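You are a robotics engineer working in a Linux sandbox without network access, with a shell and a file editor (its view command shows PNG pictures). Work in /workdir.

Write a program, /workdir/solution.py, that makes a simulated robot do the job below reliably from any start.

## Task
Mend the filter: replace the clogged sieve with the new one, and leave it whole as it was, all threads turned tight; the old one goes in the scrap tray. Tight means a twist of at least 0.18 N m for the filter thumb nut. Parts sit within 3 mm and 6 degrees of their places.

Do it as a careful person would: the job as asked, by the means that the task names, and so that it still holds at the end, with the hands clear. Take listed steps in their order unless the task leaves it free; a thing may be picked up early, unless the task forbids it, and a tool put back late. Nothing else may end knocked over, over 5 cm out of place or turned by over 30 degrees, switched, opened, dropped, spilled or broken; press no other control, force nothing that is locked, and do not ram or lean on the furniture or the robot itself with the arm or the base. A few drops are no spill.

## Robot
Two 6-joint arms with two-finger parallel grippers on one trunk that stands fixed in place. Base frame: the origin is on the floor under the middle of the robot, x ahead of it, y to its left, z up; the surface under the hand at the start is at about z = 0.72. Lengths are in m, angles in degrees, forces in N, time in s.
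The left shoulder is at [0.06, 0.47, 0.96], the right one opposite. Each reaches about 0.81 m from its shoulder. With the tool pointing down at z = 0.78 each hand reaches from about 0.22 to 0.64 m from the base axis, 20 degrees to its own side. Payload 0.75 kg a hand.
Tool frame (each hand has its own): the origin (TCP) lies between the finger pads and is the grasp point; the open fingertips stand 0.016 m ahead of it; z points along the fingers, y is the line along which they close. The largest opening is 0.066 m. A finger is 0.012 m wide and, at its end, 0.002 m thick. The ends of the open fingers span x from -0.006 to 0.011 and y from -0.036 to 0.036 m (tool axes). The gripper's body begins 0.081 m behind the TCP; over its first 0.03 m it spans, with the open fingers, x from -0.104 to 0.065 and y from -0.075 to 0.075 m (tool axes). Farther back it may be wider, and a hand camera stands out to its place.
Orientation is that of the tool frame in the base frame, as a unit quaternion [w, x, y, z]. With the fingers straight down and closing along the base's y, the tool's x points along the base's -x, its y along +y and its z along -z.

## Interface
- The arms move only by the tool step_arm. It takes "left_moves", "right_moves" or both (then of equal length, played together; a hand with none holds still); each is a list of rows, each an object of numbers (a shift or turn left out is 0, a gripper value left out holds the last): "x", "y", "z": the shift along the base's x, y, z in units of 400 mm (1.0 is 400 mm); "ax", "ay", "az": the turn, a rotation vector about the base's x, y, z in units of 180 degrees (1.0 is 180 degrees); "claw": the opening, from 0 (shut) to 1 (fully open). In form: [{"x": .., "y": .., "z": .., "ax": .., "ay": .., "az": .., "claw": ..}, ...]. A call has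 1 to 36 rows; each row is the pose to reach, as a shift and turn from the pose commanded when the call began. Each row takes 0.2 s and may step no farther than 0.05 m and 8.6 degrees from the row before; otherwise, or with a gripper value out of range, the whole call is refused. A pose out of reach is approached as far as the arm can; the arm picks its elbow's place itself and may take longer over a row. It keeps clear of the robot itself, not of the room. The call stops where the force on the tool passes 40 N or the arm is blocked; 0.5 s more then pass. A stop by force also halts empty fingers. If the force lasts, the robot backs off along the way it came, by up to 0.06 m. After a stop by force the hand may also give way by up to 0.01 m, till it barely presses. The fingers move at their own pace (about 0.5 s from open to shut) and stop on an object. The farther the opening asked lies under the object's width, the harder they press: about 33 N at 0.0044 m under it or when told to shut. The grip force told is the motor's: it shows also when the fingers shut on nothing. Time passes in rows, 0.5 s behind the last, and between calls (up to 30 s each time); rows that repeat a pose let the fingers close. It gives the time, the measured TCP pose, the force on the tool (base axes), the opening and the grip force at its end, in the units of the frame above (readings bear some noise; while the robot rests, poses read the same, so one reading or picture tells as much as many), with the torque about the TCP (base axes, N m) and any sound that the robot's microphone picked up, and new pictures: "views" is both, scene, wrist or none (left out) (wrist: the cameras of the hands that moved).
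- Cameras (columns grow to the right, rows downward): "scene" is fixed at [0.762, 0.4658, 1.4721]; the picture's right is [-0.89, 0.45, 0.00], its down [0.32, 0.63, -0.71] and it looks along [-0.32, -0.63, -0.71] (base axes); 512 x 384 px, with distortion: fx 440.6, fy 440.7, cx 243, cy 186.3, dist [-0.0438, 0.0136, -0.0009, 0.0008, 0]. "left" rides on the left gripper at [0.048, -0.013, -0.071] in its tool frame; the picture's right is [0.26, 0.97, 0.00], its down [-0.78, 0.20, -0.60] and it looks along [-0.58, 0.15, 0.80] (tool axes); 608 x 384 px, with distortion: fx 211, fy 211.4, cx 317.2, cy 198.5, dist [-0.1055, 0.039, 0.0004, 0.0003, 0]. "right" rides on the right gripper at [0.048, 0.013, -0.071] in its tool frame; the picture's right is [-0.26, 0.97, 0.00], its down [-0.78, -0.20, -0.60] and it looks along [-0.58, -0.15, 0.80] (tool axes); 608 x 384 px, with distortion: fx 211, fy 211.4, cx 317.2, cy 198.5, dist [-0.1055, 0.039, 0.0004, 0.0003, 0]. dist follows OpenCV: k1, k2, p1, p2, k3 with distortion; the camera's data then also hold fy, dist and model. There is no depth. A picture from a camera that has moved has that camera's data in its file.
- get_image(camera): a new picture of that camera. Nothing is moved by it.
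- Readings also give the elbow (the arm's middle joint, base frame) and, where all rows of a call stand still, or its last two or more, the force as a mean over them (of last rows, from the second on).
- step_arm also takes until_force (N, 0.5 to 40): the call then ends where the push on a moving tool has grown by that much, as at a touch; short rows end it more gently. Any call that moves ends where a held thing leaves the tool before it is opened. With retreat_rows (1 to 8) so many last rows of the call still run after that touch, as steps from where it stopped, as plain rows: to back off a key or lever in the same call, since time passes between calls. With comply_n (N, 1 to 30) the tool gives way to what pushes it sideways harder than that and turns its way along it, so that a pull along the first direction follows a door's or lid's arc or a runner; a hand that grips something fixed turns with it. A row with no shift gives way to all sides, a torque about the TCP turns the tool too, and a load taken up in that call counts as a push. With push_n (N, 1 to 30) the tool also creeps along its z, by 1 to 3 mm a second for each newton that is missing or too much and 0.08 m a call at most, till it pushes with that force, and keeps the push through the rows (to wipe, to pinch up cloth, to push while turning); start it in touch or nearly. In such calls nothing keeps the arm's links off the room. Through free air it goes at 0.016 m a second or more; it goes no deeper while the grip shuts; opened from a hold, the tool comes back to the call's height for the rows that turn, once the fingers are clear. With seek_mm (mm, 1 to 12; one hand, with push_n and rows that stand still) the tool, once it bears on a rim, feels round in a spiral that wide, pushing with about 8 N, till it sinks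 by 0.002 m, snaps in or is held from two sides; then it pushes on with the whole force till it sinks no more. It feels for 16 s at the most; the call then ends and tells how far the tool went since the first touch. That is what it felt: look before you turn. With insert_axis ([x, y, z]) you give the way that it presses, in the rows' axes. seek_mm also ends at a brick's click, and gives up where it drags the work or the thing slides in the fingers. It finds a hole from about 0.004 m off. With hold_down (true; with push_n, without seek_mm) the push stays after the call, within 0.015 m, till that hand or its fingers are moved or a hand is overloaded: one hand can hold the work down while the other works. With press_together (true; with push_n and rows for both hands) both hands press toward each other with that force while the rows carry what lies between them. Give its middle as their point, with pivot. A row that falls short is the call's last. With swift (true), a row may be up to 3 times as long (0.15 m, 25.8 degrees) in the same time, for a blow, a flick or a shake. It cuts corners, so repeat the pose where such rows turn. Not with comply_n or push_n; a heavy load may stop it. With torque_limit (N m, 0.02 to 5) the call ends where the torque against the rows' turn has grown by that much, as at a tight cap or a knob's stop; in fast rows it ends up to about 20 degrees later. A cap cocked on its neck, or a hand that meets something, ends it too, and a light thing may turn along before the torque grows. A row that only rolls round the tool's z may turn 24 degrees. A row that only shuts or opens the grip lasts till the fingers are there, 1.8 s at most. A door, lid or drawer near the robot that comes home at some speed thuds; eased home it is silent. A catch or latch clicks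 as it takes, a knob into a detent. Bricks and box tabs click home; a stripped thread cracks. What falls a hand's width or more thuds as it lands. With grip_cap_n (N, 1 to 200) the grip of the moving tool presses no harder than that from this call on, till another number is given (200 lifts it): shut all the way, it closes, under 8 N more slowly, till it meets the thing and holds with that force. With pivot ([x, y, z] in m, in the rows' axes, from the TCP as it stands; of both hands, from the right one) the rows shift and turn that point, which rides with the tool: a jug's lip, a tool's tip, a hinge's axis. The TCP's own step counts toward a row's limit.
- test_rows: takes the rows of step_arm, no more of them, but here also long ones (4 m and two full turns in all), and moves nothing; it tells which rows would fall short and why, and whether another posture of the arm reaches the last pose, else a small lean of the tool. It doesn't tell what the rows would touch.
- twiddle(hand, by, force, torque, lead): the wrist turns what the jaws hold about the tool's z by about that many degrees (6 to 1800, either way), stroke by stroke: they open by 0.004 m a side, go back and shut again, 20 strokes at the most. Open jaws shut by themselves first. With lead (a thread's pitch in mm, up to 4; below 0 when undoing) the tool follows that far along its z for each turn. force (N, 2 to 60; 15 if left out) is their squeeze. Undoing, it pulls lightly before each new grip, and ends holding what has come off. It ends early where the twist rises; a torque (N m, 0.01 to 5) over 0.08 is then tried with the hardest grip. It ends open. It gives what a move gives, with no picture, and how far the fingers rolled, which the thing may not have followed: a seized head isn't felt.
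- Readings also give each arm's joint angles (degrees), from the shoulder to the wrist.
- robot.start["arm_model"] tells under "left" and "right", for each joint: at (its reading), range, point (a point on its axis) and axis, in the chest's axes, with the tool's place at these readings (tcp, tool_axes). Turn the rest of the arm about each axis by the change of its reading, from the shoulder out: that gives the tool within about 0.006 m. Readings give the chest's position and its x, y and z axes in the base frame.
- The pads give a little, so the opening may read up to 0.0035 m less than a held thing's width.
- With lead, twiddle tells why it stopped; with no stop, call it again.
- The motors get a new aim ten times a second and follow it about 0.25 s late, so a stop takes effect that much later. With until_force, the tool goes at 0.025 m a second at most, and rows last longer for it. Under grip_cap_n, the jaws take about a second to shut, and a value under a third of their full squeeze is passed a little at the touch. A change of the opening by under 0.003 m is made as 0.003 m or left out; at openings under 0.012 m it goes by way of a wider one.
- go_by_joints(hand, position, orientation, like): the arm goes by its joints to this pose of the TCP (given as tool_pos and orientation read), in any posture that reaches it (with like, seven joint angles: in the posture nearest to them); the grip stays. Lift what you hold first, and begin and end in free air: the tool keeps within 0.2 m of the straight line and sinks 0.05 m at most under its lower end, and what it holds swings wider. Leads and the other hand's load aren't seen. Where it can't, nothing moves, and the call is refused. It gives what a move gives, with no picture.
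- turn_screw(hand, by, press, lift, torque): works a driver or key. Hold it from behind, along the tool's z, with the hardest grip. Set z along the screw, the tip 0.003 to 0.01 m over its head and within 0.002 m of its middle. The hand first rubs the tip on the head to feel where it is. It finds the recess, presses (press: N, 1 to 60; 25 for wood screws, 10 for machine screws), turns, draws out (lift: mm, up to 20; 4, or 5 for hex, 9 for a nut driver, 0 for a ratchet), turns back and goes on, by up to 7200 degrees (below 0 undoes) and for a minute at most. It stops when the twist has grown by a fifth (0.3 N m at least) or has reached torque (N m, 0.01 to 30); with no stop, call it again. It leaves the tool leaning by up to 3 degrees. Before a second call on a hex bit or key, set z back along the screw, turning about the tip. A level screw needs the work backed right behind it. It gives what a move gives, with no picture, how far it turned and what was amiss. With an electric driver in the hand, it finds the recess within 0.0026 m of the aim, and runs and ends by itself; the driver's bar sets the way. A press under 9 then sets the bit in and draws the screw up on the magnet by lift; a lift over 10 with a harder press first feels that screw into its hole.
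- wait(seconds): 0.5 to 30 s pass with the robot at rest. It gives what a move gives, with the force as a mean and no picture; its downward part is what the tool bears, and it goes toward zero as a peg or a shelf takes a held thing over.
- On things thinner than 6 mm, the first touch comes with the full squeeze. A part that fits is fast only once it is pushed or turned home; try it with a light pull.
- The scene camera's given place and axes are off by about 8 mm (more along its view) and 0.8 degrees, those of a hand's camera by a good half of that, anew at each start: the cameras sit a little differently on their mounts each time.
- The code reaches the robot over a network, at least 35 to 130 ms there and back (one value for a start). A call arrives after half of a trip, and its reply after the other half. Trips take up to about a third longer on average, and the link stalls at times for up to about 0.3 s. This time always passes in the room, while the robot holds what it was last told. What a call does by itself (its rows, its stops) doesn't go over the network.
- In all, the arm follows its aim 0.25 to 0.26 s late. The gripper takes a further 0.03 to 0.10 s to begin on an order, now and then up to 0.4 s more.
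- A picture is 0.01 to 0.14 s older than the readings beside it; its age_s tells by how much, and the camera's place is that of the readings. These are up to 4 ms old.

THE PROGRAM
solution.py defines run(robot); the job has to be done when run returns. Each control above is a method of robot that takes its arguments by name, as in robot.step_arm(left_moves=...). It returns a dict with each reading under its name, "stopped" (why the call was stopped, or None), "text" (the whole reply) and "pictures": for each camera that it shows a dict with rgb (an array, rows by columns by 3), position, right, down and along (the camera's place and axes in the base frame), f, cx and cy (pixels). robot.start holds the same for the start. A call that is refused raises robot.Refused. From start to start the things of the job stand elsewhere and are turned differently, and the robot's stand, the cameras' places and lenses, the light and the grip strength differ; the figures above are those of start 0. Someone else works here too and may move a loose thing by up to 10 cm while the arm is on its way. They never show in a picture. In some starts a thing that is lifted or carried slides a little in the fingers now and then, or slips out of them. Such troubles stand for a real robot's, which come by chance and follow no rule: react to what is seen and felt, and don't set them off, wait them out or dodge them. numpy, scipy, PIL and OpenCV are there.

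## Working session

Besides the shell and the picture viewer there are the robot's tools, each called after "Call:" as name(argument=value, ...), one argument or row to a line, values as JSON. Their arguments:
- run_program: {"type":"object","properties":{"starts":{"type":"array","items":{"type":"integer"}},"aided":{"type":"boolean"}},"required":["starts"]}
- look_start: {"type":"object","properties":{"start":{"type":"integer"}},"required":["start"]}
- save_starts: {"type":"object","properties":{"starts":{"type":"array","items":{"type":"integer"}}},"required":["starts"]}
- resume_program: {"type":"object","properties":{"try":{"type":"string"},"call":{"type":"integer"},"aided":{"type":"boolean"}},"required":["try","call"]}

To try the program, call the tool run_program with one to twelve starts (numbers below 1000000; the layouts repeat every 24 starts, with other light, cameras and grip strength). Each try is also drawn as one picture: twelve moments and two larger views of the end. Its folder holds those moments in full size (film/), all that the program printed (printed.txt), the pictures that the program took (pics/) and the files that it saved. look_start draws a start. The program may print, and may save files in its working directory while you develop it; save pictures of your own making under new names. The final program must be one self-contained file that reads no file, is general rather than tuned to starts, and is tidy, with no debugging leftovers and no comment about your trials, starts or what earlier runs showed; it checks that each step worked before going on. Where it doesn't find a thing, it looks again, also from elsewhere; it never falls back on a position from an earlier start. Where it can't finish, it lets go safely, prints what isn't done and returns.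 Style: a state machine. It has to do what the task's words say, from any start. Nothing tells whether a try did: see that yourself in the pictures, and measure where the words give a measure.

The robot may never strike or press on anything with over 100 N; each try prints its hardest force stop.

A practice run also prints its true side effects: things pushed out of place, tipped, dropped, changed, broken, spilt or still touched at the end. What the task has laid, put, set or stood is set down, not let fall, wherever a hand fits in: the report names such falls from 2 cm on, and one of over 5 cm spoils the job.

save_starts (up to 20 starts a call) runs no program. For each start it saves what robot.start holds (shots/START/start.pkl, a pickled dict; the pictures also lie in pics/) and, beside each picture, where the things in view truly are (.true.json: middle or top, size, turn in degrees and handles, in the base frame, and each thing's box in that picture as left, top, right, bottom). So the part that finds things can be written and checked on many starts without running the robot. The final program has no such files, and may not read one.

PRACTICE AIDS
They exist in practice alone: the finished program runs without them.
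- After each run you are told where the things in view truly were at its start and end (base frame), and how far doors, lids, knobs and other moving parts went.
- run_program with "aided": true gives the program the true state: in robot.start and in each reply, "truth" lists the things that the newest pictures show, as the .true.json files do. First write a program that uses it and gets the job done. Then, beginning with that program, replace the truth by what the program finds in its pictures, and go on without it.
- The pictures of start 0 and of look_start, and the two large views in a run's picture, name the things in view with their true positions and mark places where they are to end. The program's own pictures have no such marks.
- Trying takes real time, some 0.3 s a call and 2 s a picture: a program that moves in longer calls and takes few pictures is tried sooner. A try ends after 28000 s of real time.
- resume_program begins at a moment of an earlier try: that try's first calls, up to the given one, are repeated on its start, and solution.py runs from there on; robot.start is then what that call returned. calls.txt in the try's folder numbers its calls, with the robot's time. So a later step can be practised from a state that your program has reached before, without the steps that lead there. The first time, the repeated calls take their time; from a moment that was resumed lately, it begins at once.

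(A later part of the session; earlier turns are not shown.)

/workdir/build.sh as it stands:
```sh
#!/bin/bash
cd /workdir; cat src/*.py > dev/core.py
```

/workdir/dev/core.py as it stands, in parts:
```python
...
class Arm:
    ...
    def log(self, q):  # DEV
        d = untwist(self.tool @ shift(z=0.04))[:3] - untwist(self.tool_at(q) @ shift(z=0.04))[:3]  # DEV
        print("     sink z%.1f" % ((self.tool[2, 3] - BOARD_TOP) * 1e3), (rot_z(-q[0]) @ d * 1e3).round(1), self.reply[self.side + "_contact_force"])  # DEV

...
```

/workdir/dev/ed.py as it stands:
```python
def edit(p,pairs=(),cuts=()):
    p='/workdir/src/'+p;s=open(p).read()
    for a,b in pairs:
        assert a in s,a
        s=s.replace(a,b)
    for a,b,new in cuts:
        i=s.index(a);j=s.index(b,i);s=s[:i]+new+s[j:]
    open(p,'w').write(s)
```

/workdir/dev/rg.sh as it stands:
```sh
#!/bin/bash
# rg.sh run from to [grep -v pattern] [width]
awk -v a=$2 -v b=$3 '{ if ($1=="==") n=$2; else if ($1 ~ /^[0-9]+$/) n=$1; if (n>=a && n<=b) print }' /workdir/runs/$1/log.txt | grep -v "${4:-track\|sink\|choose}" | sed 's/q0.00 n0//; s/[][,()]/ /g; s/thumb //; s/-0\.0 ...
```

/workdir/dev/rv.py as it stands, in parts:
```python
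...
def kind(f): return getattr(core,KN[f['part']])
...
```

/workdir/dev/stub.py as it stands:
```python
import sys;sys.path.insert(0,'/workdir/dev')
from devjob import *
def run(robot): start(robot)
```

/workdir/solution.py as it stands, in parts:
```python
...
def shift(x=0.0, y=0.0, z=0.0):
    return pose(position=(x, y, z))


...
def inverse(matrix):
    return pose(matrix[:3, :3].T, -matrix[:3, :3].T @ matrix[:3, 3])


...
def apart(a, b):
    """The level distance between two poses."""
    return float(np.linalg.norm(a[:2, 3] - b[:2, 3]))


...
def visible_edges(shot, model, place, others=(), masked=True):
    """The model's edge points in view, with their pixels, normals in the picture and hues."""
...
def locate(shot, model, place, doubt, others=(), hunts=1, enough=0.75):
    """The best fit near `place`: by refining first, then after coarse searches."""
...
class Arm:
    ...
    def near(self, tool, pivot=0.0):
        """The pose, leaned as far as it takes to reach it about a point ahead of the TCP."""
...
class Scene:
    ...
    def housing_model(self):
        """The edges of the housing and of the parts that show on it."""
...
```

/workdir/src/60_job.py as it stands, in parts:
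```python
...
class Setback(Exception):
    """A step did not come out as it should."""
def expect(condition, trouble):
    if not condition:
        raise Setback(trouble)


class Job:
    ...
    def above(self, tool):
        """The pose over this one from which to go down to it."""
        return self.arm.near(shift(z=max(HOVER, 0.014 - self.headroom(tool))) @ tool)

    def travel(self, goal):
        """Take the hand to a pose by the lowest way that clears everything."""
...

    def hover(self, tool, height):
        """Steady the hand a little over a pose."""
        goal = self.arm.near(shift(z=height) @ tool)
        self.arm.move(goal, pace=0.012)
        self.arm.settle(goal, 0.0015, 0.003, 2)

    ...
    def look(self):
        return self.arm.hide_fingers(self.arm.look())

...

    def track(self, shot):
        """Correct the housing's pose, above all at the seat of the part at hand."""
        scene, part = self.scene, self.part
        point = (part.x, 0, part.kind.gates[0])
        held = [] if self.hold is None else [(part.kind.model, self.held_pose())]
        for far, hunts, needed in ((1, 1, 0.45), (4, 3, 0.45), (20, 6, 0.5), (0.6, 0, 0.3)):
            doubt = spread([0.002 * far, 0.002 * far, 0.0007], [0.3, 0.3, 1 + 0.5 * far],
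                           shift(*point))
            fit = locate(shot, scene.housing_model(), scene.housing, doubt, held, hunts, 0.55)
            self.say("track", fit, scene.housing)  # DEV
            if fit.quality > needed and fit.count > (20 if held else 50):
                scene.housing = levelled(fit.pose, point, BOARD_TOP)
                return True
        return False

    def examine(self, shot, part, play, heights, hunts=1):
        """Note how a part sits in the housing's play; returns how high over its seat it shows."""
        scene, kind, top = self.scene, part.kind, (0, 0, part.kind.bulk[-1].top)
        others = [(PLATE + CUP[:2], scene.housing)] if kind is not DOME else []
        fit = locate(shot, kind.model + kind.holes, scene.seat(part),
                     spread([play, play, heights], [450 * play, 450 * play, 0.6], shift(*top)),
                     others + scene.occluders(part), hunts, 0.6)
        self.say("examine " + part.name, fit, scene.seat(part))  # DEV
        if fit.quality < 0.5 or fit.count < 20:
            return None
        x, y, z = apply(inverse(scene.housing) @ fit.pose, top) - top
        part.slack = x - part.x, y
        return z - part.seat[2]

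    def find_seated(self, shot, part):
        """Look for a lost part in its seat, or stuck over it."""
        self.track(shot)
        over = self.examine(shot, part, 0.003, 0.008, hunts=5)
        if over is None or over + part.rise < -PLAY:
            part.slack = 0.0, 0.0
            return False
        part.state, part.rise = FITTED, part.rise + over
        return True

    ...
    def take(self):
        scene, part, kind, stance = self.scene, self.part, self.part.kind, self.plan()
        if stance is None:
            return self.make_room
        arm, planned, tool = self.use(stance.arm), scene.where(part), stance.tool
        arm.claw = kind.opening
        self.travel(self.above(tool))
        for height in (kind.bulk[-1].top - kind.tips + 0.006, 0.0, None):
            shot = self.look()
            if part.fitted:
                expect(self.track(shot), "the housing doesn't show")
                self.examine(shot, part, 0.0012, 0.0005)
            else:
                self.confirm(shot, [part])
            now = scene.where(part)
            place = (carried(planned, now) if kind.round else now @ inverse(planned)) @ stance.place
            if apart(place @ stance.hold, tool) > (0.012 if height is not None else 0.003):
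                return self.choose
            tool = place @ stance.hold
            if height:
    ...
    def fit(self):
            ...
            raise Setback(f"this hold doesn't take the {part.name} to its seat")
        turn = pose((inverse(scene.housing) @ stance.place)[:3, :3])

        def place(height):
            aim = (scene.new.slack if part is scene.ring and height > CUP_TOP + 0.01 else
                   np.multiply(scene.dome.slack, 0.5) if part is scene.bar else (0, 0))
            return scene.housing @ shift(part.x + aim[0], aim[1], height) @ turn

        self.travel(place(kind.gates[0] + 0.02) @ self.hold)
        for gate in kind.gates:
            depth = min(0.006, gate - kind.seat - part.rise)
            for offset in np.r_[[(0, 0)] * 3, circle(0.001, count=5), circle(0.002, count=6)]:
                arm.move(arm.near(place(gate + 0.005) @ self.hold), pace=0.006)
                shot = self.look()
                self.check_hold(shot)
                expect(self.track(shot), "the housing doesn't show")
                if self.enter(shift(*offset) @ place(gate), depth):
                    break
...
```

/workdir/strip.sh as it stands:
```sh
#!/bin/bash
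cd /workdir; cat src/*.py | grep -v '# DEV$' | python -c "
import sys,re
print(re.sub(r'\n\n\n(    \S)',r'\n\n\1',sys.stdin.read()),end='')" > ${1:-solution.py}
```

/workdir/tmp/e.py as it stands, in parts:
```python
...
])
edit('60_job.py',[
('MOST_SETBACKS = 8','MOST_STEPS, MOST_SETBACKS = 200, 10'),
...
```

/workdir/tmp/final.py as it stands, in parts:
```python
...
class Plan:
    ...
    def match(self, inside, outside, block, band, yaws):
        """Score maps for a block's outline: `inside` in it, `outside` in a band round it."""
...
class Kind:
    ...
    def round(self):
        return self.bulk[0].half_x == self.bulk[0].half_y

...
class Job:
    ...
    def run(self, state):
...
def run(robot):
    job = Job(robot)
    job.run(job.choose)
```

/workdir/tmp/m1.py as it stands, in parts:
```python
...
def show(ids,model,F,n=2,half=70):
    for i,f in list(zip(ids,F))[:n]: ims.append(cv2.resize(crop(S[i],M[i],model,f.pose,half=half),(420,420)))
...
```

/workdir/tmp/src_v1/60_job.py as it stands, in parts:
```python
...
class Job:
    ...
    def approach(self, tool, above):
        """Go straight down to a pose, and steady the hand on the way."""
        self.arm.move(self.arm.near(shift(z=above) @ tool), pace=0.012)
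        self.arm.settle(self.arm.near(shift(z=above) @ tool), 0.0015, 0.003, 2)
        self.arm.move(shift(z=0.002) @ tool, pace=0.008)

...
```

```bash
cd /workdir; cat > dev/trackstats.py <<'E'
import glob,re,collections,numpy as np,sys
S=collections.defaultdict(list)
for f in sorted(sum((glob.glob('runs/%s_*/log.txt'%p) for p in sys.argv[1:]),[])):
    st=None;last=None
    for l in open(f):
        if l.startswith('=='): w=l.split()+['']*3;st=(w[3],w[5]);k=0
        m=re.match(r'\s+(\d+) \w track q([\d.]+) n(\d+) \[(\S+) (\S+)',l)
        if m and st[0] in('fit','take'):
            if m[1]!=last: k+=1;S[st+(min(k,3),)].append([float(m[2]),int(m[3]),0,np.hypot(float(m[4]),float(m[5]))])
            else: S[st+(min(k,3),)][-1][2]+=1
            last=m[1]
for k,v in sorted(S.items()):
    v=np.array(v);print(k,len(v),'q',np.percentile(v[:,0],[0,10,50]).round(2),'n',np.percentile(v[:,1],[0,10,50,90]).round(),'retries',int((v[:,2]>0).sum()),'shift',np.percentile(v[:,3],[50,90,100]).round(1))
E
python dev/trackstats.py '04[0-9]' '05[25]'
```

```text
('fit', 'bar', 1) 27 q [0.74 0.78 0.89] n [28. 29. 35. 38.] retries 0 shift [0.5 0.7 1. ]
('fit', 'bar', 2) 27 q [0.7  0.8  0.87] n [26. 27. 33. 36.] retries 0 shift [0.2 0.6 1. ]
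('fit', 'bar', 3) 27 q [0.74 0.75 0.82] n [205. 212. 224. 232.] retries 0 shift [0.4 0.7 1.5]
('fit', 'dome', 1) 27 q [0.54 0.55 0.6 ] n [161. 178. 194. 221.] retries 0 shift [0.3 0.7 1. ]
('fit', 'dome', 2) 27 q [0.55 0.58 0.62] n [148. 164. 184. 213.] retries 0 shift [0.3 0.5 0.6]
('fit', 'dome', 3) 27 q [0.61 0.65 0.72] n [115. 131. 166. 187.] retries 0 shift [0.3 0.7 1.3]
('fit', 'nut', 1) 52 q [0.44 0.56 0.78] n [ 40.  88. 124. 162.] retries 1 shift [1.  2.4 5.6]
('fit', 'nut', 2) 52 q [0.59 0.65 0.8 ] n [132. 157. 206. 269.] retries 0 shift [0.5 1.2 3.1]
('fit', 'ring', 1) 34 q [0.58 0.67 0.76] n [118. 130. 139. 159.] retries 0 shift [0.7 1.4 3.2]
('fit', 'ring', 2) 34 q [0.62 0.67 0.78] n [106. 136. 140. 154.] retries 0 shift [0.3 0.5 0.9]
('fit', 'ring', 3) 64 q [0.59 0.71 0.79] n [135. 137. 142. 241.] retries 0 shift [0.4 0.6 1.1]
('fit', 'sieve', 1) 31 q [0.62 0.66 0.86] n [113. 132. 155. 167.] retries 0 shift [0.8 1.9 2.8]
('fit', 'sieve', 2) 30 q [0.64 0.68 0.82] n [153. 174. 200. 230.] retries 0 shift [0.3 0.8 1.2]
('fit', 'sieve', 3) 3 q [0.64 0.64 0.64] n [171. 183. 231. 239.] retries 0 shift [0.4 0.5 0.5]
('take', 'bar', 1) 32 q [0.64 0.78 0.83] n [205. 208. 221. 232.] retries 0 shift [1.2 2.8 4.9]
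('take', 'bar', 2) 32 q [0.67 0.81 0.85] n [189. 191. 200. 208.] retries 0 shift [0.4 1.  1.4]
('take', 'bar', 3) 32 q [0.67 0.78 0.84] n [145. 179. 188. 198.] retries 0 shift [0.6 0.8 1.5]
('take', 'dome', 1) 31 q [0.55 0.59 0.73] n [133. 142. 170. 188.] retries 0 shift [0.5 1.1 2. ]
('take', 'dome', 2) 31 q [0.57 0.61 0.72] n [126. 141. 161. 175.] retries 0 shift [0.5 0.7 0.9]
('take', 'dome', 3) 31 q [0.43 0.58 0.7 ] n [116. 130. 147. 163.] retries 1 shift [0.3 0.5 0.7]
('take', 'ring', 1) 30 q [0.67 0.7  0.78] n [191. 221. 237. 244.] retries 0 shift [0.4 0.9 1.4]
('take', 'ring', 2) 30 q [0.71 0.73 0.79] n [204. 210. 217. 227.] retries 0 shift [0.3 0.8 1.1]
('take', 'ring', 3) 30 q [0.74 0.75 0.82] n [171. 196. 208. 217.] retries 0 shift [0.3 0.6 0.9]
('take', 'sieve', 1) 30 q [0.7  0.75 0.78] n [189. 197. 205. 222.] retries 0 shift [0.5 1.  1.8]
('take', 'sieve', 2) 30 q [0.74 0.76 0.79] n [173. 183. 194. 209.] retries 0 shift [0.3 0.7 2.3]
('take', 'sieve', 3) 30 q [0.71 0.72 0.78] n [133. 146. 162. 176.] retries 0 shift [0.3 0.8 1.6]
```

```bash
cd /workdir; python - <<'E'
import sys;sys.path.insert(0,'dev')
from ed import edit
edit('60_job.py',[
('''    def hover(self, tool, height):
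''','''    def approach(self, goal):
        """Take the hand to a pose over the housing, wherever that now stands. If the hand or its
        load hides the housing, look from either side."""
        scene, arm = self.scene, self.arm
        relative = inverse(scene.housing) @ goal
        for aside in (0.0, 0.045, -0.045):
            self.travel(arm.near(shift(z=abs(aside) / 2) @ goal @ shift(y=aside)))
            if self.track(self.look()):
                break
        else:
            raise Setback("the housing doesn't show")
        if apart(arm.tool, scene.housing @ relative) > 0.012:
            self.travel(scene.housing @ relative)

    def hover(self, tool, height):
'''),
('''    def track(self, shot):
        """Correct the housing's pose, above all at the seat of the part at hand."""
        scene, part = self.scene, self.part
''','''    def track(self, shot, least=50):
        """Correct the housing's pose, above all at the seat of the part at hand, if so many
        points of its edges show."""
        scene, part, model = self.scene, self.part, self.scene.housing_model()
'''),
('''        for far, hunts, needed in ((1, 1, 0.45),''','''        if len(visible_edges(shot, model, scene.housing, held)[0]) <= least:
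            return False
        for far, hunts, needed in ((1, 1, 0.45),'''),
('''locate(shot, scene.housing_model(), scene.housing, doubt, held, hunts, 0.55)''','''locate(shot, model, scene.housing, doubt, held, hunts, 0.55)'''),
('''fit.count > (20 if held else 50):''','''fit.count > (least if far <= 1 else 50):'''),
('''        self.travel(self.above(tool))
        for height in (kind.bulk''','''        (self.approach if part.fitted else self.travel)(self.above(tool))
        for height in (kind.bulk'''),
('''                expect(self.track(shot), "the housing doesn't show")
                self.examine(''','''                self.track(shot)
                self.examine('''),
('''        self.travel(place(kind.gates[0] + 0.02) @ self.hold)
''','''        self.approach(place(kind.gates[0] + 0.02) @ self.hold)
'''),
('''                expect(self.track(shot), "the housing doesn't show")
                if self.enter''','''                self.track(shot, 20)
                if self.enter'''),
])
E
./build.sh; cp dev/stub.py solution.py; timeout 500 python dev/smoke.py 0,0,0 2>&1 | tail -3
```

```text
0 0.0 968 calls 0 setbacks [] The filter is mended.
```

Call:
run_program(
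  starts=[119,117],
  aided=true,
)

```text
start 119: the program ran to its end; ended at 1550 s after 1217 calls; force stops 0; side effects: none; picture: runs/060_start119/film.png
truly, at the start (base frame, m): filter housing middle [0.413, -0.008, 0.78], turned -156.0 degrees; new sieve middle [0.638, 0.145, 0.755], turned -139.0 degrees; baffle ring middle [0.408, 0.002, 0.775], turned -156.0 degrees; filter dome middle [0.408, 0.002, 0.782], turned -156.0 degrees; clamp bar middle [0.408, 0.002, 0.81], turned -156.0 degrees; filter thumb nut middle [0.463, 0.026, 0.823], turned -156.0 degrees; filter thumb nut middle [0.353, -0.023, 0.823], turned -156.0 degrees; scrap tray top [0.309, -0.171, 0.732], turned -139.0 degrees; scrap tray middle [0.309, -0.171, 0.74], turned -139.0 degrees; filter service board middle [0.458, -0.014, 0.724], turned -139.0 degrees; filter leaflet middle [0.782, -0.193, 0.853], turned -133.0 degrees
truly, at the end (base frame, m): filter housing middle [0.413, 0.004, 0.78], turned -146.0 degrees; new sieve middle [0.407, 0.014, 0.771], turned -164.0 degrees; baffle ring middle [0.407, 0.013, 0.775], turned -163.0 degrees; filter dome middle [0.407, 0.014, 0.782], turned -149.0 degrees; clamp bar middle [0.407, 0.014, 0.81], turned -147.0 degrees; filter thumb nut middle [0.457, 0.047, 0.823], turned 79.0 degrees; filter thumb nut middle [0.357, -0.02, 0.824], turned -162.0 degrees; clogged sieve middle [0.311, -0.165, 0.759], turned 148.0 degrees; scrap tray top [0.31, -0.171, 0.732], turned -139.0 degrees; sliding glass door middle [0.542, -0.712, 1.112], slid to 1.15 (shut 0.0, open 1.15); caddy leaflet middle [0.243, -0.78, 0.853], turned -135.0 degrees; scrap tray middle [0.31, -0.171, 0.74], turned -139.0 degrees
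truly, parts that move: sliding glass door slides from 0 (shut) to 1150 (open) mm: 1150 at the start, 1150 to 1150 on the way, 1150 at the end
The filter is mended.
== 1205 t1525 inspect thumb nut +0.06 [32s]

start 117: the program ran to its end; ended at 1484 s after 1199 calls; force stops 0; side effects: none; picture: runs/060_start117/film.png
truly, at the start (base frame, m): filter housing middle [0.518, 0.121, 0.78], turned -85.0 degrees; new sieve middle [0.464, 0.397, 0.755], turned -91.0 degrees; baffle ring middle [0.507, 0.12, 0.775], turned -85.0 degrees; filter dome middle [0.507, 0.12, 0.782], turned -85.0 degrees; clamp bar middle [0.507, 0.12, 0.81], turned -85.0 degrees; filter thumb nut middle [0.502, 0.18, 0.823], turned -85.0 degrees; filter thumb nut middle [0.512, 0.06, 0.823], turned -85.0 degrees; scrap tray top [0.474, -0.058, 0.732], turned -91.0 degrees; scrap tray middle [0.474, -0.058, 0.74], turned -91.0 degrees; filter service board middle [0.459, 0.157, 0.724], turned -91.0 degrees
truly, at the end (base frame, m): filter housing middle [0.513, 0.121, 0.78], turned -85.0 degrees; baffle ring middle [0.502, 0.119, 0.775], turned -85.0 degrees; filter dome middle [0.502, 0.12, 0.782], turned -84.0 degrees; clamp bar middle [0.502, 0.12, 0.81], turned -85.0 degrees; filter thumb nut middle [0.497, 0.18, 0.824], turned -63.0 degrees; filter thumb nut middle [0.507, 0.06, 0.823], turned -167.0 degrees; clogged sieve middle [0.476, -0.047, 0.759], turned -126.0 degrees; scrap tray top [0.475, -0.058, 0.732], turned -91.0 degrees
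The filter is mended.
== 1189 t1464 inspect thumb nut -0.06 [26s]
```

```bash
cd /workdir; cp dev/solution_059.py solution.py; python dev/trackstats.py 060 | grep "fit"; grep "^==" runs/060_start119/log.txt | grep -v choose | awk '{printf "%s:%s:%s ",$2,$4,$6}'; echo; a=$(grep "^==.* fit filter dome" runs/060_start119/log.txt | head -1 | cut -d' ' -f2); dev/rg.sh 060_start119 $a $((a+150)) 'choose\|sink\|recognise' 125 | head -60
```

```text
('fit', 'bar', 1) 2 q [0.6  0.61 0.64] n [105. 110. 128. 146.] retries 0 shift [0.3 0.3 0.4]
('fit', 'bar', 2) 2 q [0.21 0.28 0.56] n [39. 39. 40. 41.] retries 1 shift [0.7 0.8 0.9]
('fit', 'bar', 3) 4 q [0.29 0.45 0.82] n [ 37.  37. 129. 242.] retries 1 shift [0.8 1.9 2.3]
('fit', 'dome', 1) 2 q [0.63 0.63 0.63] n [183. 186. 198. 209.] retries 0 shift [0.4 0.5 0.5]
('fit', 'dome', 2) 2 q [0.58 0.58 0.58] n [175. 178. 190. 203.] retries 0 shift [0.3 0.3 0.3]
('fit', 'dome', 3) 4 q [0.56 0.58 0.65] n [131. 134. 154. 192.] retries 0 shift [0.4 0.5 0.6]
('fit', 'nut', 1) 4 q [0.56 0.61 0.72] n [107. 108. 123. 136.] retries 0 shift [0.6 0.7 0.8]
('fit', 'nut', 2) 4 q [0.52 0.57 0.69] n [102. 104. 117. 126.] retries 0 shift [0.3 0.4 0.4]
('fit', 'nut', 3) 4 q [0.71 0.72 0.75] n [149. 157. 178. 260.] retries 0 shift [0.5 1.  1.1]
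('fit', 'ring', 1) 2 q [0.6  0.62 0.71] n [122. 126. 140. 154.] retries 0 shift [0.6 0.8 0.9]
('fit', 'ring', 2) 2 q [0.61 0.63 0.72] n [118. 121. 134. 147.] retries 0 shift [0.3 0.5 0.5]
('fit', 'ring', 3) 4 q [0.62 0.63 0.7 ] n [105. 118. 170. 226.] retries 0 shift [0.4 0.5 0.5]
('fit', 'sieve', 1) 2 q [0.81 0.82 0.84] n [137. 139. 146. 153.] retries 0 shift [1.  1.1 1.1]
('fit', 'sieve', 2) 2 q [0.8  0.8  0.82] n [131. 133. 141. 149.] retries 0 shift [0.2 0.4 0.4]
('fit', 'sieve', 3) 2 q [0.79 0.79 0.8 ] n [186. 188. 196. 204.] retries 0 shift [0.3 0.3 0.3]
0:find_filter:sieve 1:survey:sieve 48:unscrew:nut 161:set_down:nut 177:unscrew:nut 312:set_down:nut 329:take:bar 353:set_down:bar 371:take:dome 396:set_down:dome 413:take:ring 432:set_down:ring 449:take:sieve 468:scrap:sieve 483:take:sieve 499:fit:sieve 534:take:ring 552:fit:ring 584:take:dome 599:fit:dome 653:take:bar 666:fit:bar 712:take:nut 727:fit:nut 756:screw_on:nut 852:take:nut 872:fit:nut 905:screw_on:nut 1123:tighten:nut 1155:tighten:nut 1205:inspect:nut 
 599 l hold q0.69 n52 -0.2 -0.3 0.8 | -0.1 0.2 0 o20.4 F 5.7 -5.5 -5.4 Mz -0.01 0.543 0.061 0.786 -139.0 1 
== 599 t0 fit filter dome +0.00 23s 
 604 l track q0.63 n212 0 0.5 0.1 | 0 0 0 o20.4 F -0.5 -1.7 2.6 Mz 0.12 0.407 0.006 0.839 -152.0 1 
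 606 l hold q0.70 n52 -0.7 0.1 0.2 | 0 0.4 0 o20.4 F -1.8 1.3 2.7 Mz -0.1 0.407 0.008 0.823 -152.0 1 
 606 l track q0.58 n206 -0.2 0.2 0.1 | 0.1 0 -0.1 o20.4 F -1.8 1.3 2.7 Mz -0.1 0.407 0.008 0.823 -152.0 1 
 611 l over gate 0.5 0.2 2.7 | 0.1 0 0.0 o20.4 F 1.9 -2.0 2.1 Mz -0.1 0.409 0.006 0.822 -152.0 1 
 620 l in gate -3.2 1.1 -12.0 | -0.1 0.6 0.2 o20.4 F 2.3 -1.1 2.5 Mz -0.04 0.409 0.009 0.808 -153.0 2 
 622 l hold q0.77 n51 1.8 -0.3 -0.1 | -0.1 -1.4 0 o20.4 F 1.2 -0.3 -6.0 Mz 0.06 0.409 0.006 0.813 -153.0 2 
 622 l track q0.62 n203 -0.1 -0.3 0.2 | -0.1 0.1 0.1 o20.4 F 1.2 -0.3 -6.0 Mz 0.06 0.409 0.006 0.813 -153.0 2 
 631 l over gate 0 -0.4 1.6 | -0.5 -0.2 0 o20.4 F 5.1 -6.1 -1.1 Mz 0.01 0.408 0.006 0.811 -153.0 1 
 639 l in gate -0.4 -0.5 -9.4 | -0.1 0.1 0.5 o20.4 F 3.1 -5.2 1.8 Mz 0 0.408 0.006 0.8 -153.0 1 
 650 l rests 1.1 o20.4 F -1.0 1.7 5.9 Mz 0.07 0.409 0.006 0.782 -154.0 0 
 653 l track q0.76 n142 0.3 0.5 0.5 | 0.4 0.2 -0.1 o40.5 F 1.0 -1.6 -5.0 Mz -0.06 0.409 0.007 0.782 -154.0 0 
 653 l examine filter dome q0.79 n103 -0.1 0.5 0.7 | 0.6 0.2 0 o40.5 F 1.0 -1.6 -5.0 Mz -0.06 0.409 0.007 0.782 -154.0 0 
SITS filter dome 0.7
== 653 t0 take clamp bar +0.00 24s 
 664 l pull 8.0 o31.8 F 13.6 -7.8 -7.5 Mz 0.05 0.54 0.2 0.742 -153.0 0 
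 666 l hold q0.92 n92 -0.2 0 -9.7 | 0.6 0 -0.1 o31.5 F 0.3 -0.4 -6.5 Mz 0.01 0.542 0.199 0.746 -153.0 0 
== 666 t0 fit clamp bar +0.00 25s 
 673 l track q0.68 n105 -0.2 -0.3 0.2 | 0 0.2 0.2 o31.5 F 9.3 -14.3 -0.7 Mz 0.07 0.386 0.047 0.879 -152.0 0 
 677 l hold q0.91 n92 0.1 0 -0.3 | 0.1 0 0 o31.5 F -1.1 2.7 2.2 Mz -0.1 0.409 0.008 0.841 -151.0 1 
 677 l track q0.21 n41 -0.8 -0.3 0 | 0 0 -0.3 o31.5 F -1.1 2.7 2.2 Mz -0.1 0.409 0.008 0.841 -151.0 1 
 677 l track q0.23 n67 -1.8 -20.4 0 | 0 0 0.8 o31.5 F -1.1 2.7 2.2 Mz -0.1 0.409 0.008 0.841 -151.0 1 
 677 l track q0.21 n42 -1.1 -0.1 0 | 0 0.0 -0.5 o31.5 F -1.1 2.7 2.2 Mz -0.1 0.409 0.008 0.841 -151.0 1 
 677 l track q0.22 n41 -0.5 -0.1 0 | 0 0 -0.2 o31.5 F -1.1 2.7 2.2 Mz -0.1 0.409 0.008 0.841 -151.0 1 
 680 l over gate 0.1 0.4 2.9 | 0.1 0.1 0 o31.5 F 2.0 -0.7 1.5 Mz -0.14 0.409 0.008 0.841 -152.0 0 
 689 l in gate -1.3 1.1 -12.0 | 0.3 0.1 -0.2 o31.5 F 4.5 -7.7 1.6 Mz -0.14 0.408 0.008 0.827 -152.0 6 
 691 l hold q0.93 n94 1.1 -0.2 0.8 | -0.2 -5.7 0 o31.5 F 1.5 -2.3 -5.6 Mz -0.06 0.408 0.008 0.828 -152.0 6 
 691 l track q0.29 n38 1.0 -2.1 0.1 | -0.1 0 0 o31.5 F 1.5 -2.3 -5.6 Mz -0.06 0.408 0.008 0.828 -152.0 6 
 691 l track q0.31 n39 1.8 -2.3 0 | 0 0 0 o31.5 F 1.5 -2.3 -5.6 Mz -0.06 0.408 0.008 0.828 -152.0 6 
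 691 l track q0.31 n39 2.0 -2.3 0 | 0 0 0 o31.5 F 1.5 -2.3 -5.6 Mz -0.06 0.408 0.008 0.828 -152.0 6 
 691 l track q0.16 n38 0.1 -0.9 0.1 | -0.1 0 0.6 o31.5 F 1.5 -2.3 -5.6 Mz -0.06 0.408 0.008 0.828 -152.0 6 
 693 l over gate -0.4 -0.1 2.6 | -0.7 -0.4 -0.1 o31.5 F -9.7 11.5 -2.9 Mz -0.15 0.409 0.007 0.828 -152.0 2 
 702 l in gate -0.5 -0.7 -5.6 | -0.1 0.1 0 o31.5 F -3.7 4.0 0.8 Mz 0.05 0.409 0.007 0.82 -152.0 2 
 709 l rests 0.7 o31.5 F 3.0 -2.9 7.1 Mz 0.02 0.408 0.008 0.81 -152.0 1 
 712 l track q0.81 n252 -0.6 0.7 0.4 | -0.2 0.3 -0.1 o50.4 F 2.4 -1.6 -5.4 Mz -0.09 0.408 0.008 0.81 -152.0 0 
 712 l examine clamp bar q0.93 n128 -0.1 0 0.5 | 0 0.3 0.1 o50.4 F 2.4 -1.6 -5.4 Mz -0.09 0.408 0.008 0.81 -152.0 0 
SITS clamp bar 0.5
== 712 t0 take nut -0.06 27s 
 725 r pull 6.8 o24.9 F 5.6 4.2 -6.6 Mz 0.03 0.449 -0.179 0.742 155.0 1 
 727 r hold q0.84 n40 0.4 -0.1 1.2 | 0 0 0.0 o24.9 F 6.5 6.4 -5.3 Mz -0.04 0.449 -0.179 0.754 154.0 1 
== 727 t0 fit nut -0.06 27s 
 731 r track q0.77 n107 -0.2 -0.5 1.0 | -0.1 -0.2 0.3 o24.9 F -8.9 -12.7 -0.5 Mz 0.13 0.355 -0.02 0.859 164.0 2 
 733 r hold q0.88 n38 -0.5 0.2 0.2 | 0 0.4 0 o24.9 F -0.1 0.2 3.4 Mz -0.13 0.355 -0.02 0.843 164.0 2 
 733 r track q0.76 n102 0.1 -0.4 1.0 | -0.1 -0.3 0.1 o24.9 F -0.1 0.2 3.4 Mz -0.13 0.355 -0.02 0.843 164.0 2 
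 740 r over gate -0.1 0.4 2.5 | -0.1 0.7 -0.1 o24.9 F 2.8 4.3 -4.1 Mz -0.01 0.355 -0.021 0.842 164.0 2 
 749 r in gate -0.5 0.4 -5.4 | 0 -0.1 -0.1 o24.9 F -2.3 -3.5 0.1 Mz -0.02 0.355 -0.021 0.834 164.0 1 
```

```bash
cd /workdir; sed -i 's/fit.count > (least if far <= 1 else 50)/fit.count > (least if far == 1 else 50)/' src/60_job.py; dev/rg.sh 060_start119 905 1205 'choose\|sink\|track\|step \|torque\|rolled' 120 | awk '{$(NF-4)="";print}' | cut -c1-112 | head -70
```

```text
905 l examine nut q0.87 n66 -0.3 0.5 0 | 0.1 0 0 o45.0 F 2.0 -2.6 -4.7 Mz 0.02  0.036 0.831 160.0 0awk: cmd. line:1: (FILENAME=- FNR=2) fatal: attempt to access field -1
```

```bash
cd /workdir; dev/rg.sh 060_start119 905 1205 'choose\|sink\|track\|step \|torque\|rolled' 125 | head -60; sed -n 905,1123p runs/060_start119/calls.txt | awk '{print $4}' | sort | uniq -c
```

```text
 905 l examine nut q0.87 n66 -0.3 0.5 0 | 0.1 0 0 o45.0 F 2.0 -2.6 -4.7 Mz 0.02 0.46 0.036 0.831 160.0 0 
SITS nut 0.0
== 905 t0 screw_on nut +0.06 29s 
 908 l nut 7.5 q0.88 n66 -0.3 0.1 0.2 | -0.1 0 0.0 o39.9 F -10.4 10.2 -2.1 Mz -0.1 0.46 0.036 0.831 160.0 0 
 912 l nut 7.5 q0.78 n66 -0.3 0.4 0 | -0.1 0 0.0 o39.9 F 12.1 -14.5 -0.1 Mz -0.04 0.46 0.036 0.831 160.0 0 
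 916 l grasped 0.7 askew 0 0.6 -0.3 4.2 | -0.6 -0.3 -0.1 o25.5 F -0.8 1.2 0.1 Mz -0.06 0.46 0.036 0.831 159.0 0 
 919 l nut 7.5 q0.81 n66 -0.3 0 0.5 | -0.1 0.1 0 o39.6 F 12.3 -12.7 -0.3 Mz 0 0.46 0.036 0.831 159.0 0 
 925 l grasped 0.4 askew 0 -0.4 0 -0.2 | -0.3 -0.3 0 o25.5 F -6.5 6.4 -0.4 Mz 0 0.46 0.036 0.832 160.0 0 
 934 l nut 6.5 q0.80 n63 0.1 -0.1 1.4 | -0.2 0 0 o39.6 F 13.2 -13.7 -1.9 Mz -0.13 0.461 0.036 0.83 -128.0 0 
 938 l grasped 0.7 askew 0 -2.1 0.2 4.1 | 0.2 0.3 0.1 o25.5 F 9.5 -10.2 5.7 Mz 0.04 0.461 0.036 0.83 -128.0 0 
 941 l nut 6.5 q0.86 n64 0 -0.1 0.9 | -0.1 0 0 o40.5 F -9.1 10.7 -1.0 Mz -0.09 0.461 0.036 0.83 -128.0 0 
 947 l grasped 0.8 askew 0 1.3 0.1 -2.0 | 0.3 1.0 0.2 o25.5 F -2.8 2.2 0.3 Mz 0.07 0.461 0.036 0.83 -128.0 0 
 956 l nut 5.4 q0.77 n62 -0.1 0.5 0.3 | -0.1 0 0 o39.6 F 13.7 -14.2 -0.6 Mz -0.12 0.461 0.036 0.829 -83.0 0 
 968 l grasped 2.2 askew 0 -0.9 0.4 4.8 | 0.2 1.5 0.2 o25.5 F -0.2 0.7 0.9 Mz -0.03 0.461 0.036 0.829 -83.0 0 
 972 l nut 5.4 q0.82 n66 -0.1 0.3 0.4 | -0.2 0 0.0 o40.5 F 7.3 -7.8 0.7 Mz -0.14 0.461 0.036 0.829 -83.0 0 
 979 l grasped 0.7 askew 0 -1.1 0.2 1.4 | 0.1 0.8 0 o25.5 F -10.6 12.2 0.9 Mz -0.02 0.461 0.036 0.829 -83.0 0 
 988 l nut 4.3 q0.86 n66 -0.2 0.3 -0.2 | -0.2 -0.1 0 o39.6 F -8.3 11.0 -1.2 Mz -0.08 0.46 0.038 0.828 -38.0 0 
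 996 l grasped 0.8 askew 0 0 0.2 1.8 | 0.4 1.3 0.1 o25.5 F -1.6 2.3 3.3 Mz -0.08 0.46 0.038 0.828 -38.0 0 
 1005 l nut 3.2 q0.79 n66 -0.1 0.2 0.4 | 0 0 0.0 o39.6 F 0.2 -0.8 -0.9 Mz -0.08 0.459 0.041 0.827 7.0 0 
 1011 l grasped 0.4 askew 0 0.8 -0.1 2.2 | -0.2 0.2 0 o25.5 F -2.5 1.5 1.8 Mz 0.02 0.459 0.041 0.827 7.0 0 
 1041 l nut 2.1 q0.76 n66 -0.2 0.3 0.3 | -0.1 0 0 o40.5 F 1.5 -2.7 0.5 Mz -0.1 0.459 0.043 0.826 54.0 0 
 1045 l grasped 0.9 askew 0 -1.6 -0.3 2.2 | -0.6 -0.1 0.2 o25.5 F 2.4 -4.6 0.5 Mz 0 0.459 0.043 0.826 54.0 0 
 1075 l nut 1.0 q0.85 n66 0 0 0.8 | -0.2 -0.1 0 o39.6 F -2.5 4.3 -2.1 Mz -0.08 0.457 0.047 0.824 98.0 0 
 1079 l grasped 0.6 askew 0 -1.0 0.1 -2.2 | -0.4 -0.6 -0.3 o25.5 F -6.9 6.9 -1.4 Mz -0.05 0.457 0.047 0.824 98.0 0 
 1109 l nut 0 q0.82 n66 -0.1 0 0.7 | -0.1 0 0 o39.6 F 9.9 -9.7 0.1 Mz -0.09 0.457 0.047 0.823 143.0 0 
 1114 l grasped 0.5 askew 0 0.3 0.2 0.3 | -0.1 0.3 0.1 o25.5 F 12.8 -13.4 0.2 Mz 0.01 0.457 0.047 0.823 143.0 0 
== 1123 t1422 tighten nut +0.06 31s 
 1126 l nut -0.3 q0.92 n66 -0.1 0 0 | -0.1 0 0 o39.9 F 12.7 -13.5 -2.3 Mz -0.11 0.457 0.047 0.823 98.0 0 
 1136 l idle 0.13 o39.9 F 2.7 -3.4 -0.8 Mz 0.15 0.457 0.047 0.823 98.0 0 
 1138 l nut -0.3 q0.83 n66 -0.2 -0.1 0.4 | -0.1 0 0 o39.9 F 3.8 -2.3 -1.7 Mz -0.13 0.457 0.047 0.823 98.0 0 
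 1141 l grasped 0.7 askew 5 0.1 0.5 -0.2 | 0.4 0.1 -0.2 o26.4 F -2.0 2.5 -1.8 Mz 0.03 0.457 0.047 0.823 98.0 0 
== 1155 t1458 tighten nut -0.06 31s 
 1161 r nut 0.4 q0.87 n66 0.1 -0.1 0.4 | 0 -0.1 0 o39.6 F -7.6 -13.9 -0.8 Mz -0.08 0.357 -0.019 0.824 -76.0 0 
 1171 r idle 0.11 o39.6 F -4.1 -7.2 -1.3 Mz 0.13 0.357 -0.019 0.824 -76.0 0 
 1173 r nut 0.4 q0.80 n64 0 0 0.1 | 0 0 0 o39.6 F 5.7 8.5 -1.1 Mz -0.12 0.357 -0.019 0.824 -76.0 0 
 1176 r grasped 0.9 askew 5 -0.6 -0.3 -0.3 | -0.4 -0.8 -0.2 o26.4 F 0 -0.5 0 Mz 0.03 0.357 -0.019 0.824 -76.0 0 
== 1205 t1525 inspect nut +0.06 32s 
     13 get_image
      1 go_by_joints
    205 step_arm
```

```bash
cd /workdir; cat > dev/margins.py <<'E'
import glob,re,collections,numpy as np,sys
S=collections.defaultdict(list)
for f in sorted(sum((glob.glob('runs/%s_*/log.txt'%p) for p in sys.argv[1:]),[])):
    st=None;last=None;run=[]
    for l in open(f):
        if l.startswith('=='): w=l.split()+['']*3;st=(w[3],w[5]);k=0;last=None
        m=re.match(r'\s+(\d+) \w (recognise \w+ (\w+)|sight|fingers|nut \S+|examine \w+ (\w+)|hold) q([\d.]+) n(\d+)',l)
        if not m: continue
        what=m[2].split()[0]
        if what=='recognise' and (m[3]!=st[1] or st[0] not in('take',)): continue
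        if what=='examine' and st[0]!='fit': continue
        if m[1]==last and what=='recognise': continue
        k+=1;last=m[1]
        if what=='sight': run.append(float(m[5]))
        S[(what,st[1] if what in('recognise','examine','hold') else '',min(k,3) if what=='recognise' else 0)].append((float(m[5]),int(m[6])))
    for part in (run[:7],run[7:14]):
        if len(part)==7: S[('4th best sight','',0)].append((sorted(part)[-4],0))
for k,v in sorted(S.items()):
    v=np.array(v);print(k,len(v),'q',np.percentile(v[:,0],[0,3,10,50]).round(2),'n',np.percentile(v[:,1],[0,3,10,50]).round())
E
python dev/margins.py '04[0-9]' '05[025]' 060
```

```text
('4th best sight', '', 0) 98 q [0.75 0.76 0.77 0.8 ] n [0. 0. 0. 0.]
('examine', 'bar', 0) 29 q [0.87 0.88 0.9  0.95] n [ 99.  99. 104. 114.]
('examine', 'dome', 0) 29 q [0.66 0.68 0.69 0.76] n [96. 97. 98. 99.]
('examine', 'nut', 0) 56 q [0.86 0.87 0.88 0.93] n [66. 66. 66. 66.]
('examine', 'ring', 0) 30 q [0.9  0.92 0.92 0.93] n [42. 42. 42. 48.]
('examine', 'sieve', 0) 32 q [0.63 0.66 0.7  0.78] n [22. 22. 22. 23.]
('fingers', '', 0) 392 q [0.69 0.78 0.84 0.93] n [60. 60. 60. 60.]
('hold', 'bar', 0) 197 q [0.71 0.81 0.86 0.92] n [83. 83. 86. 89.]
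('hold', 'dome', 0) 236 q [0.23 0.26 0.47 0.73] n [48. 48. 50. 54.]
('hold', 'nut', 0) 355 q [0.49 0.69 0.78 0.9 ] n [38. 41. 42. 44.]
('hold', 'ring', 0) 239 q [0.71 0.79 0.82 0.89] n [51. 51. 52. 53.]
('hold', 'sieve', 0) 175 q [0.7  0.73 0.77 0.87] n [47. 48. 50. 56.]
('nut', '', 0) 1614 q [0.57 0.65 0.74 0.85] n [54. 62. 66. 66.]
('recognise', 'bar', 1) 31 q [0.95 0.95 0.95 0.96] n [121. 122. 123. 132.]
('recognise', 'bar', 2) 31 q [0.93 0.93 0.93 0.94] n [119. 119. 120. 125.]
('recognise', 'bar', 3) 31 q [0.91 0.91 0.92 0.93] n [117. 118. 119. 123.]
('recognise', 'dome', 1) 1291 q [0.21 0.62 0.64 0.69] n [ 91.  96.  97. 100.]
('recognise', 'dome', 2) 1290 q [0.34 0.45 0.48 0.54] n [82. 84. 85. 94.]
('recognise', 'dome', 3) 637 q [0.19 0.24 0.26 0.32] n [68. 73. 75. 82.]
('recognise', 'nut', 1) 56 q [0.75 0.79 0.82 0.88] n [66. 66. 66. 66.]
('recognise', 'nut', 2) 56 q [0.85 0.88 0.89 0.92] n [66. 66. 66. 66.]
('recognise', 'nut', 3) 56 q [0.82 0.82 0.85 0.9 ] n [66. 66. 66. 66.]
('recognise', 'ring', 1) 31 q [0.88 0.88 0.9  0.92] n [66. 66. 66. 66.]
('recognise', 'ring', 2) 31 q [0.05 0.79 0.89 0.91] n [66. 66. 66. 66.]
('recognise', 'ring', 3) 30 q [0.88 0.88 0.89 0.92] n [66. 66. 66. 66.]
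('recognise', 'sieve', 1) 42 q [0.1  0.14 0.81 0.86] n [110. 111. 114. 114.]
('recognise', 'sieve', 2) 37 q [0.84 0.85 0.85 0.88] n [106. 108. 110. 114.]
('recognise', 'sieve', 3) 37 q [0.7  0.71 0.75 0.8 ] n [81. 81. 84. 94.]
('sight', '', 0) 686 q [0.62 0.72 0.75 0.81] n [184. 196. 205. 285.]
```

```bash
cd /workdir; python dev/margins.py '04[79]' '05[025]' 060 | grep dome; grep -c "recognise filter dome" runs/04*/log.txt | awk -F: '$2>12'; grep -h -A12 "take filter dome" runs/049_*/log.txt runs/060_*/log.txt runs/05[25]_*/log.txt | grep "recognise filter dome" | awk '{printf "%s ", $6} NR%3==0{printf "| "}'
```

```text
('examine', 'dome', 0) 20 q [0.72 0.73 0.73 0.78] n [96. 97. 98. 99.]
('hold', 'dome', 0) 128 q [0.61 0.64 0.69 0.77] n [48. 48. 50. 53.]
('recognise', 'dome', 1) 21 q [0.21 0.56 0.8  0.88] n [97. 97. 98. 99.]
('recognise', 'dome', 2) 20 q [0.69 0.71 0.76 0.88] n [91. 91. 91. 94.]
('recognise', 'dome', 3) 20 q [0.63 0.66 0.69 0.79] n [84. 85. 85. 87.]
runs/045_start0/log.txt:6889
q0.82 q0.69 q0.68 | q0.88 q0.87 q0.82 | q0.92 q0.89 q0.72 | q0.80 q0.72 q0.63 | q0.80 q0.82 q0.69 | q0.93 q0.90 q0.85 | q0.88 q0.76 q0.74 | q0.94 q0.89 q0.80 | q0.90 q0.89 q0.83 | 
```

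```bash
cd /workdir; sed -i 's/if fit.quality < 0.5 or fit.count < 20:/if fit.quality < 0.5 or fit.count < 15:/' src/60_job.py; ./build.sh; ./strip.sh; awk 'length>100' solution.py; cp solution.py dev/solution_061.py; diff dev/solution_059.py solution.py | grep -c '^[<>]'
```

```text
37
```

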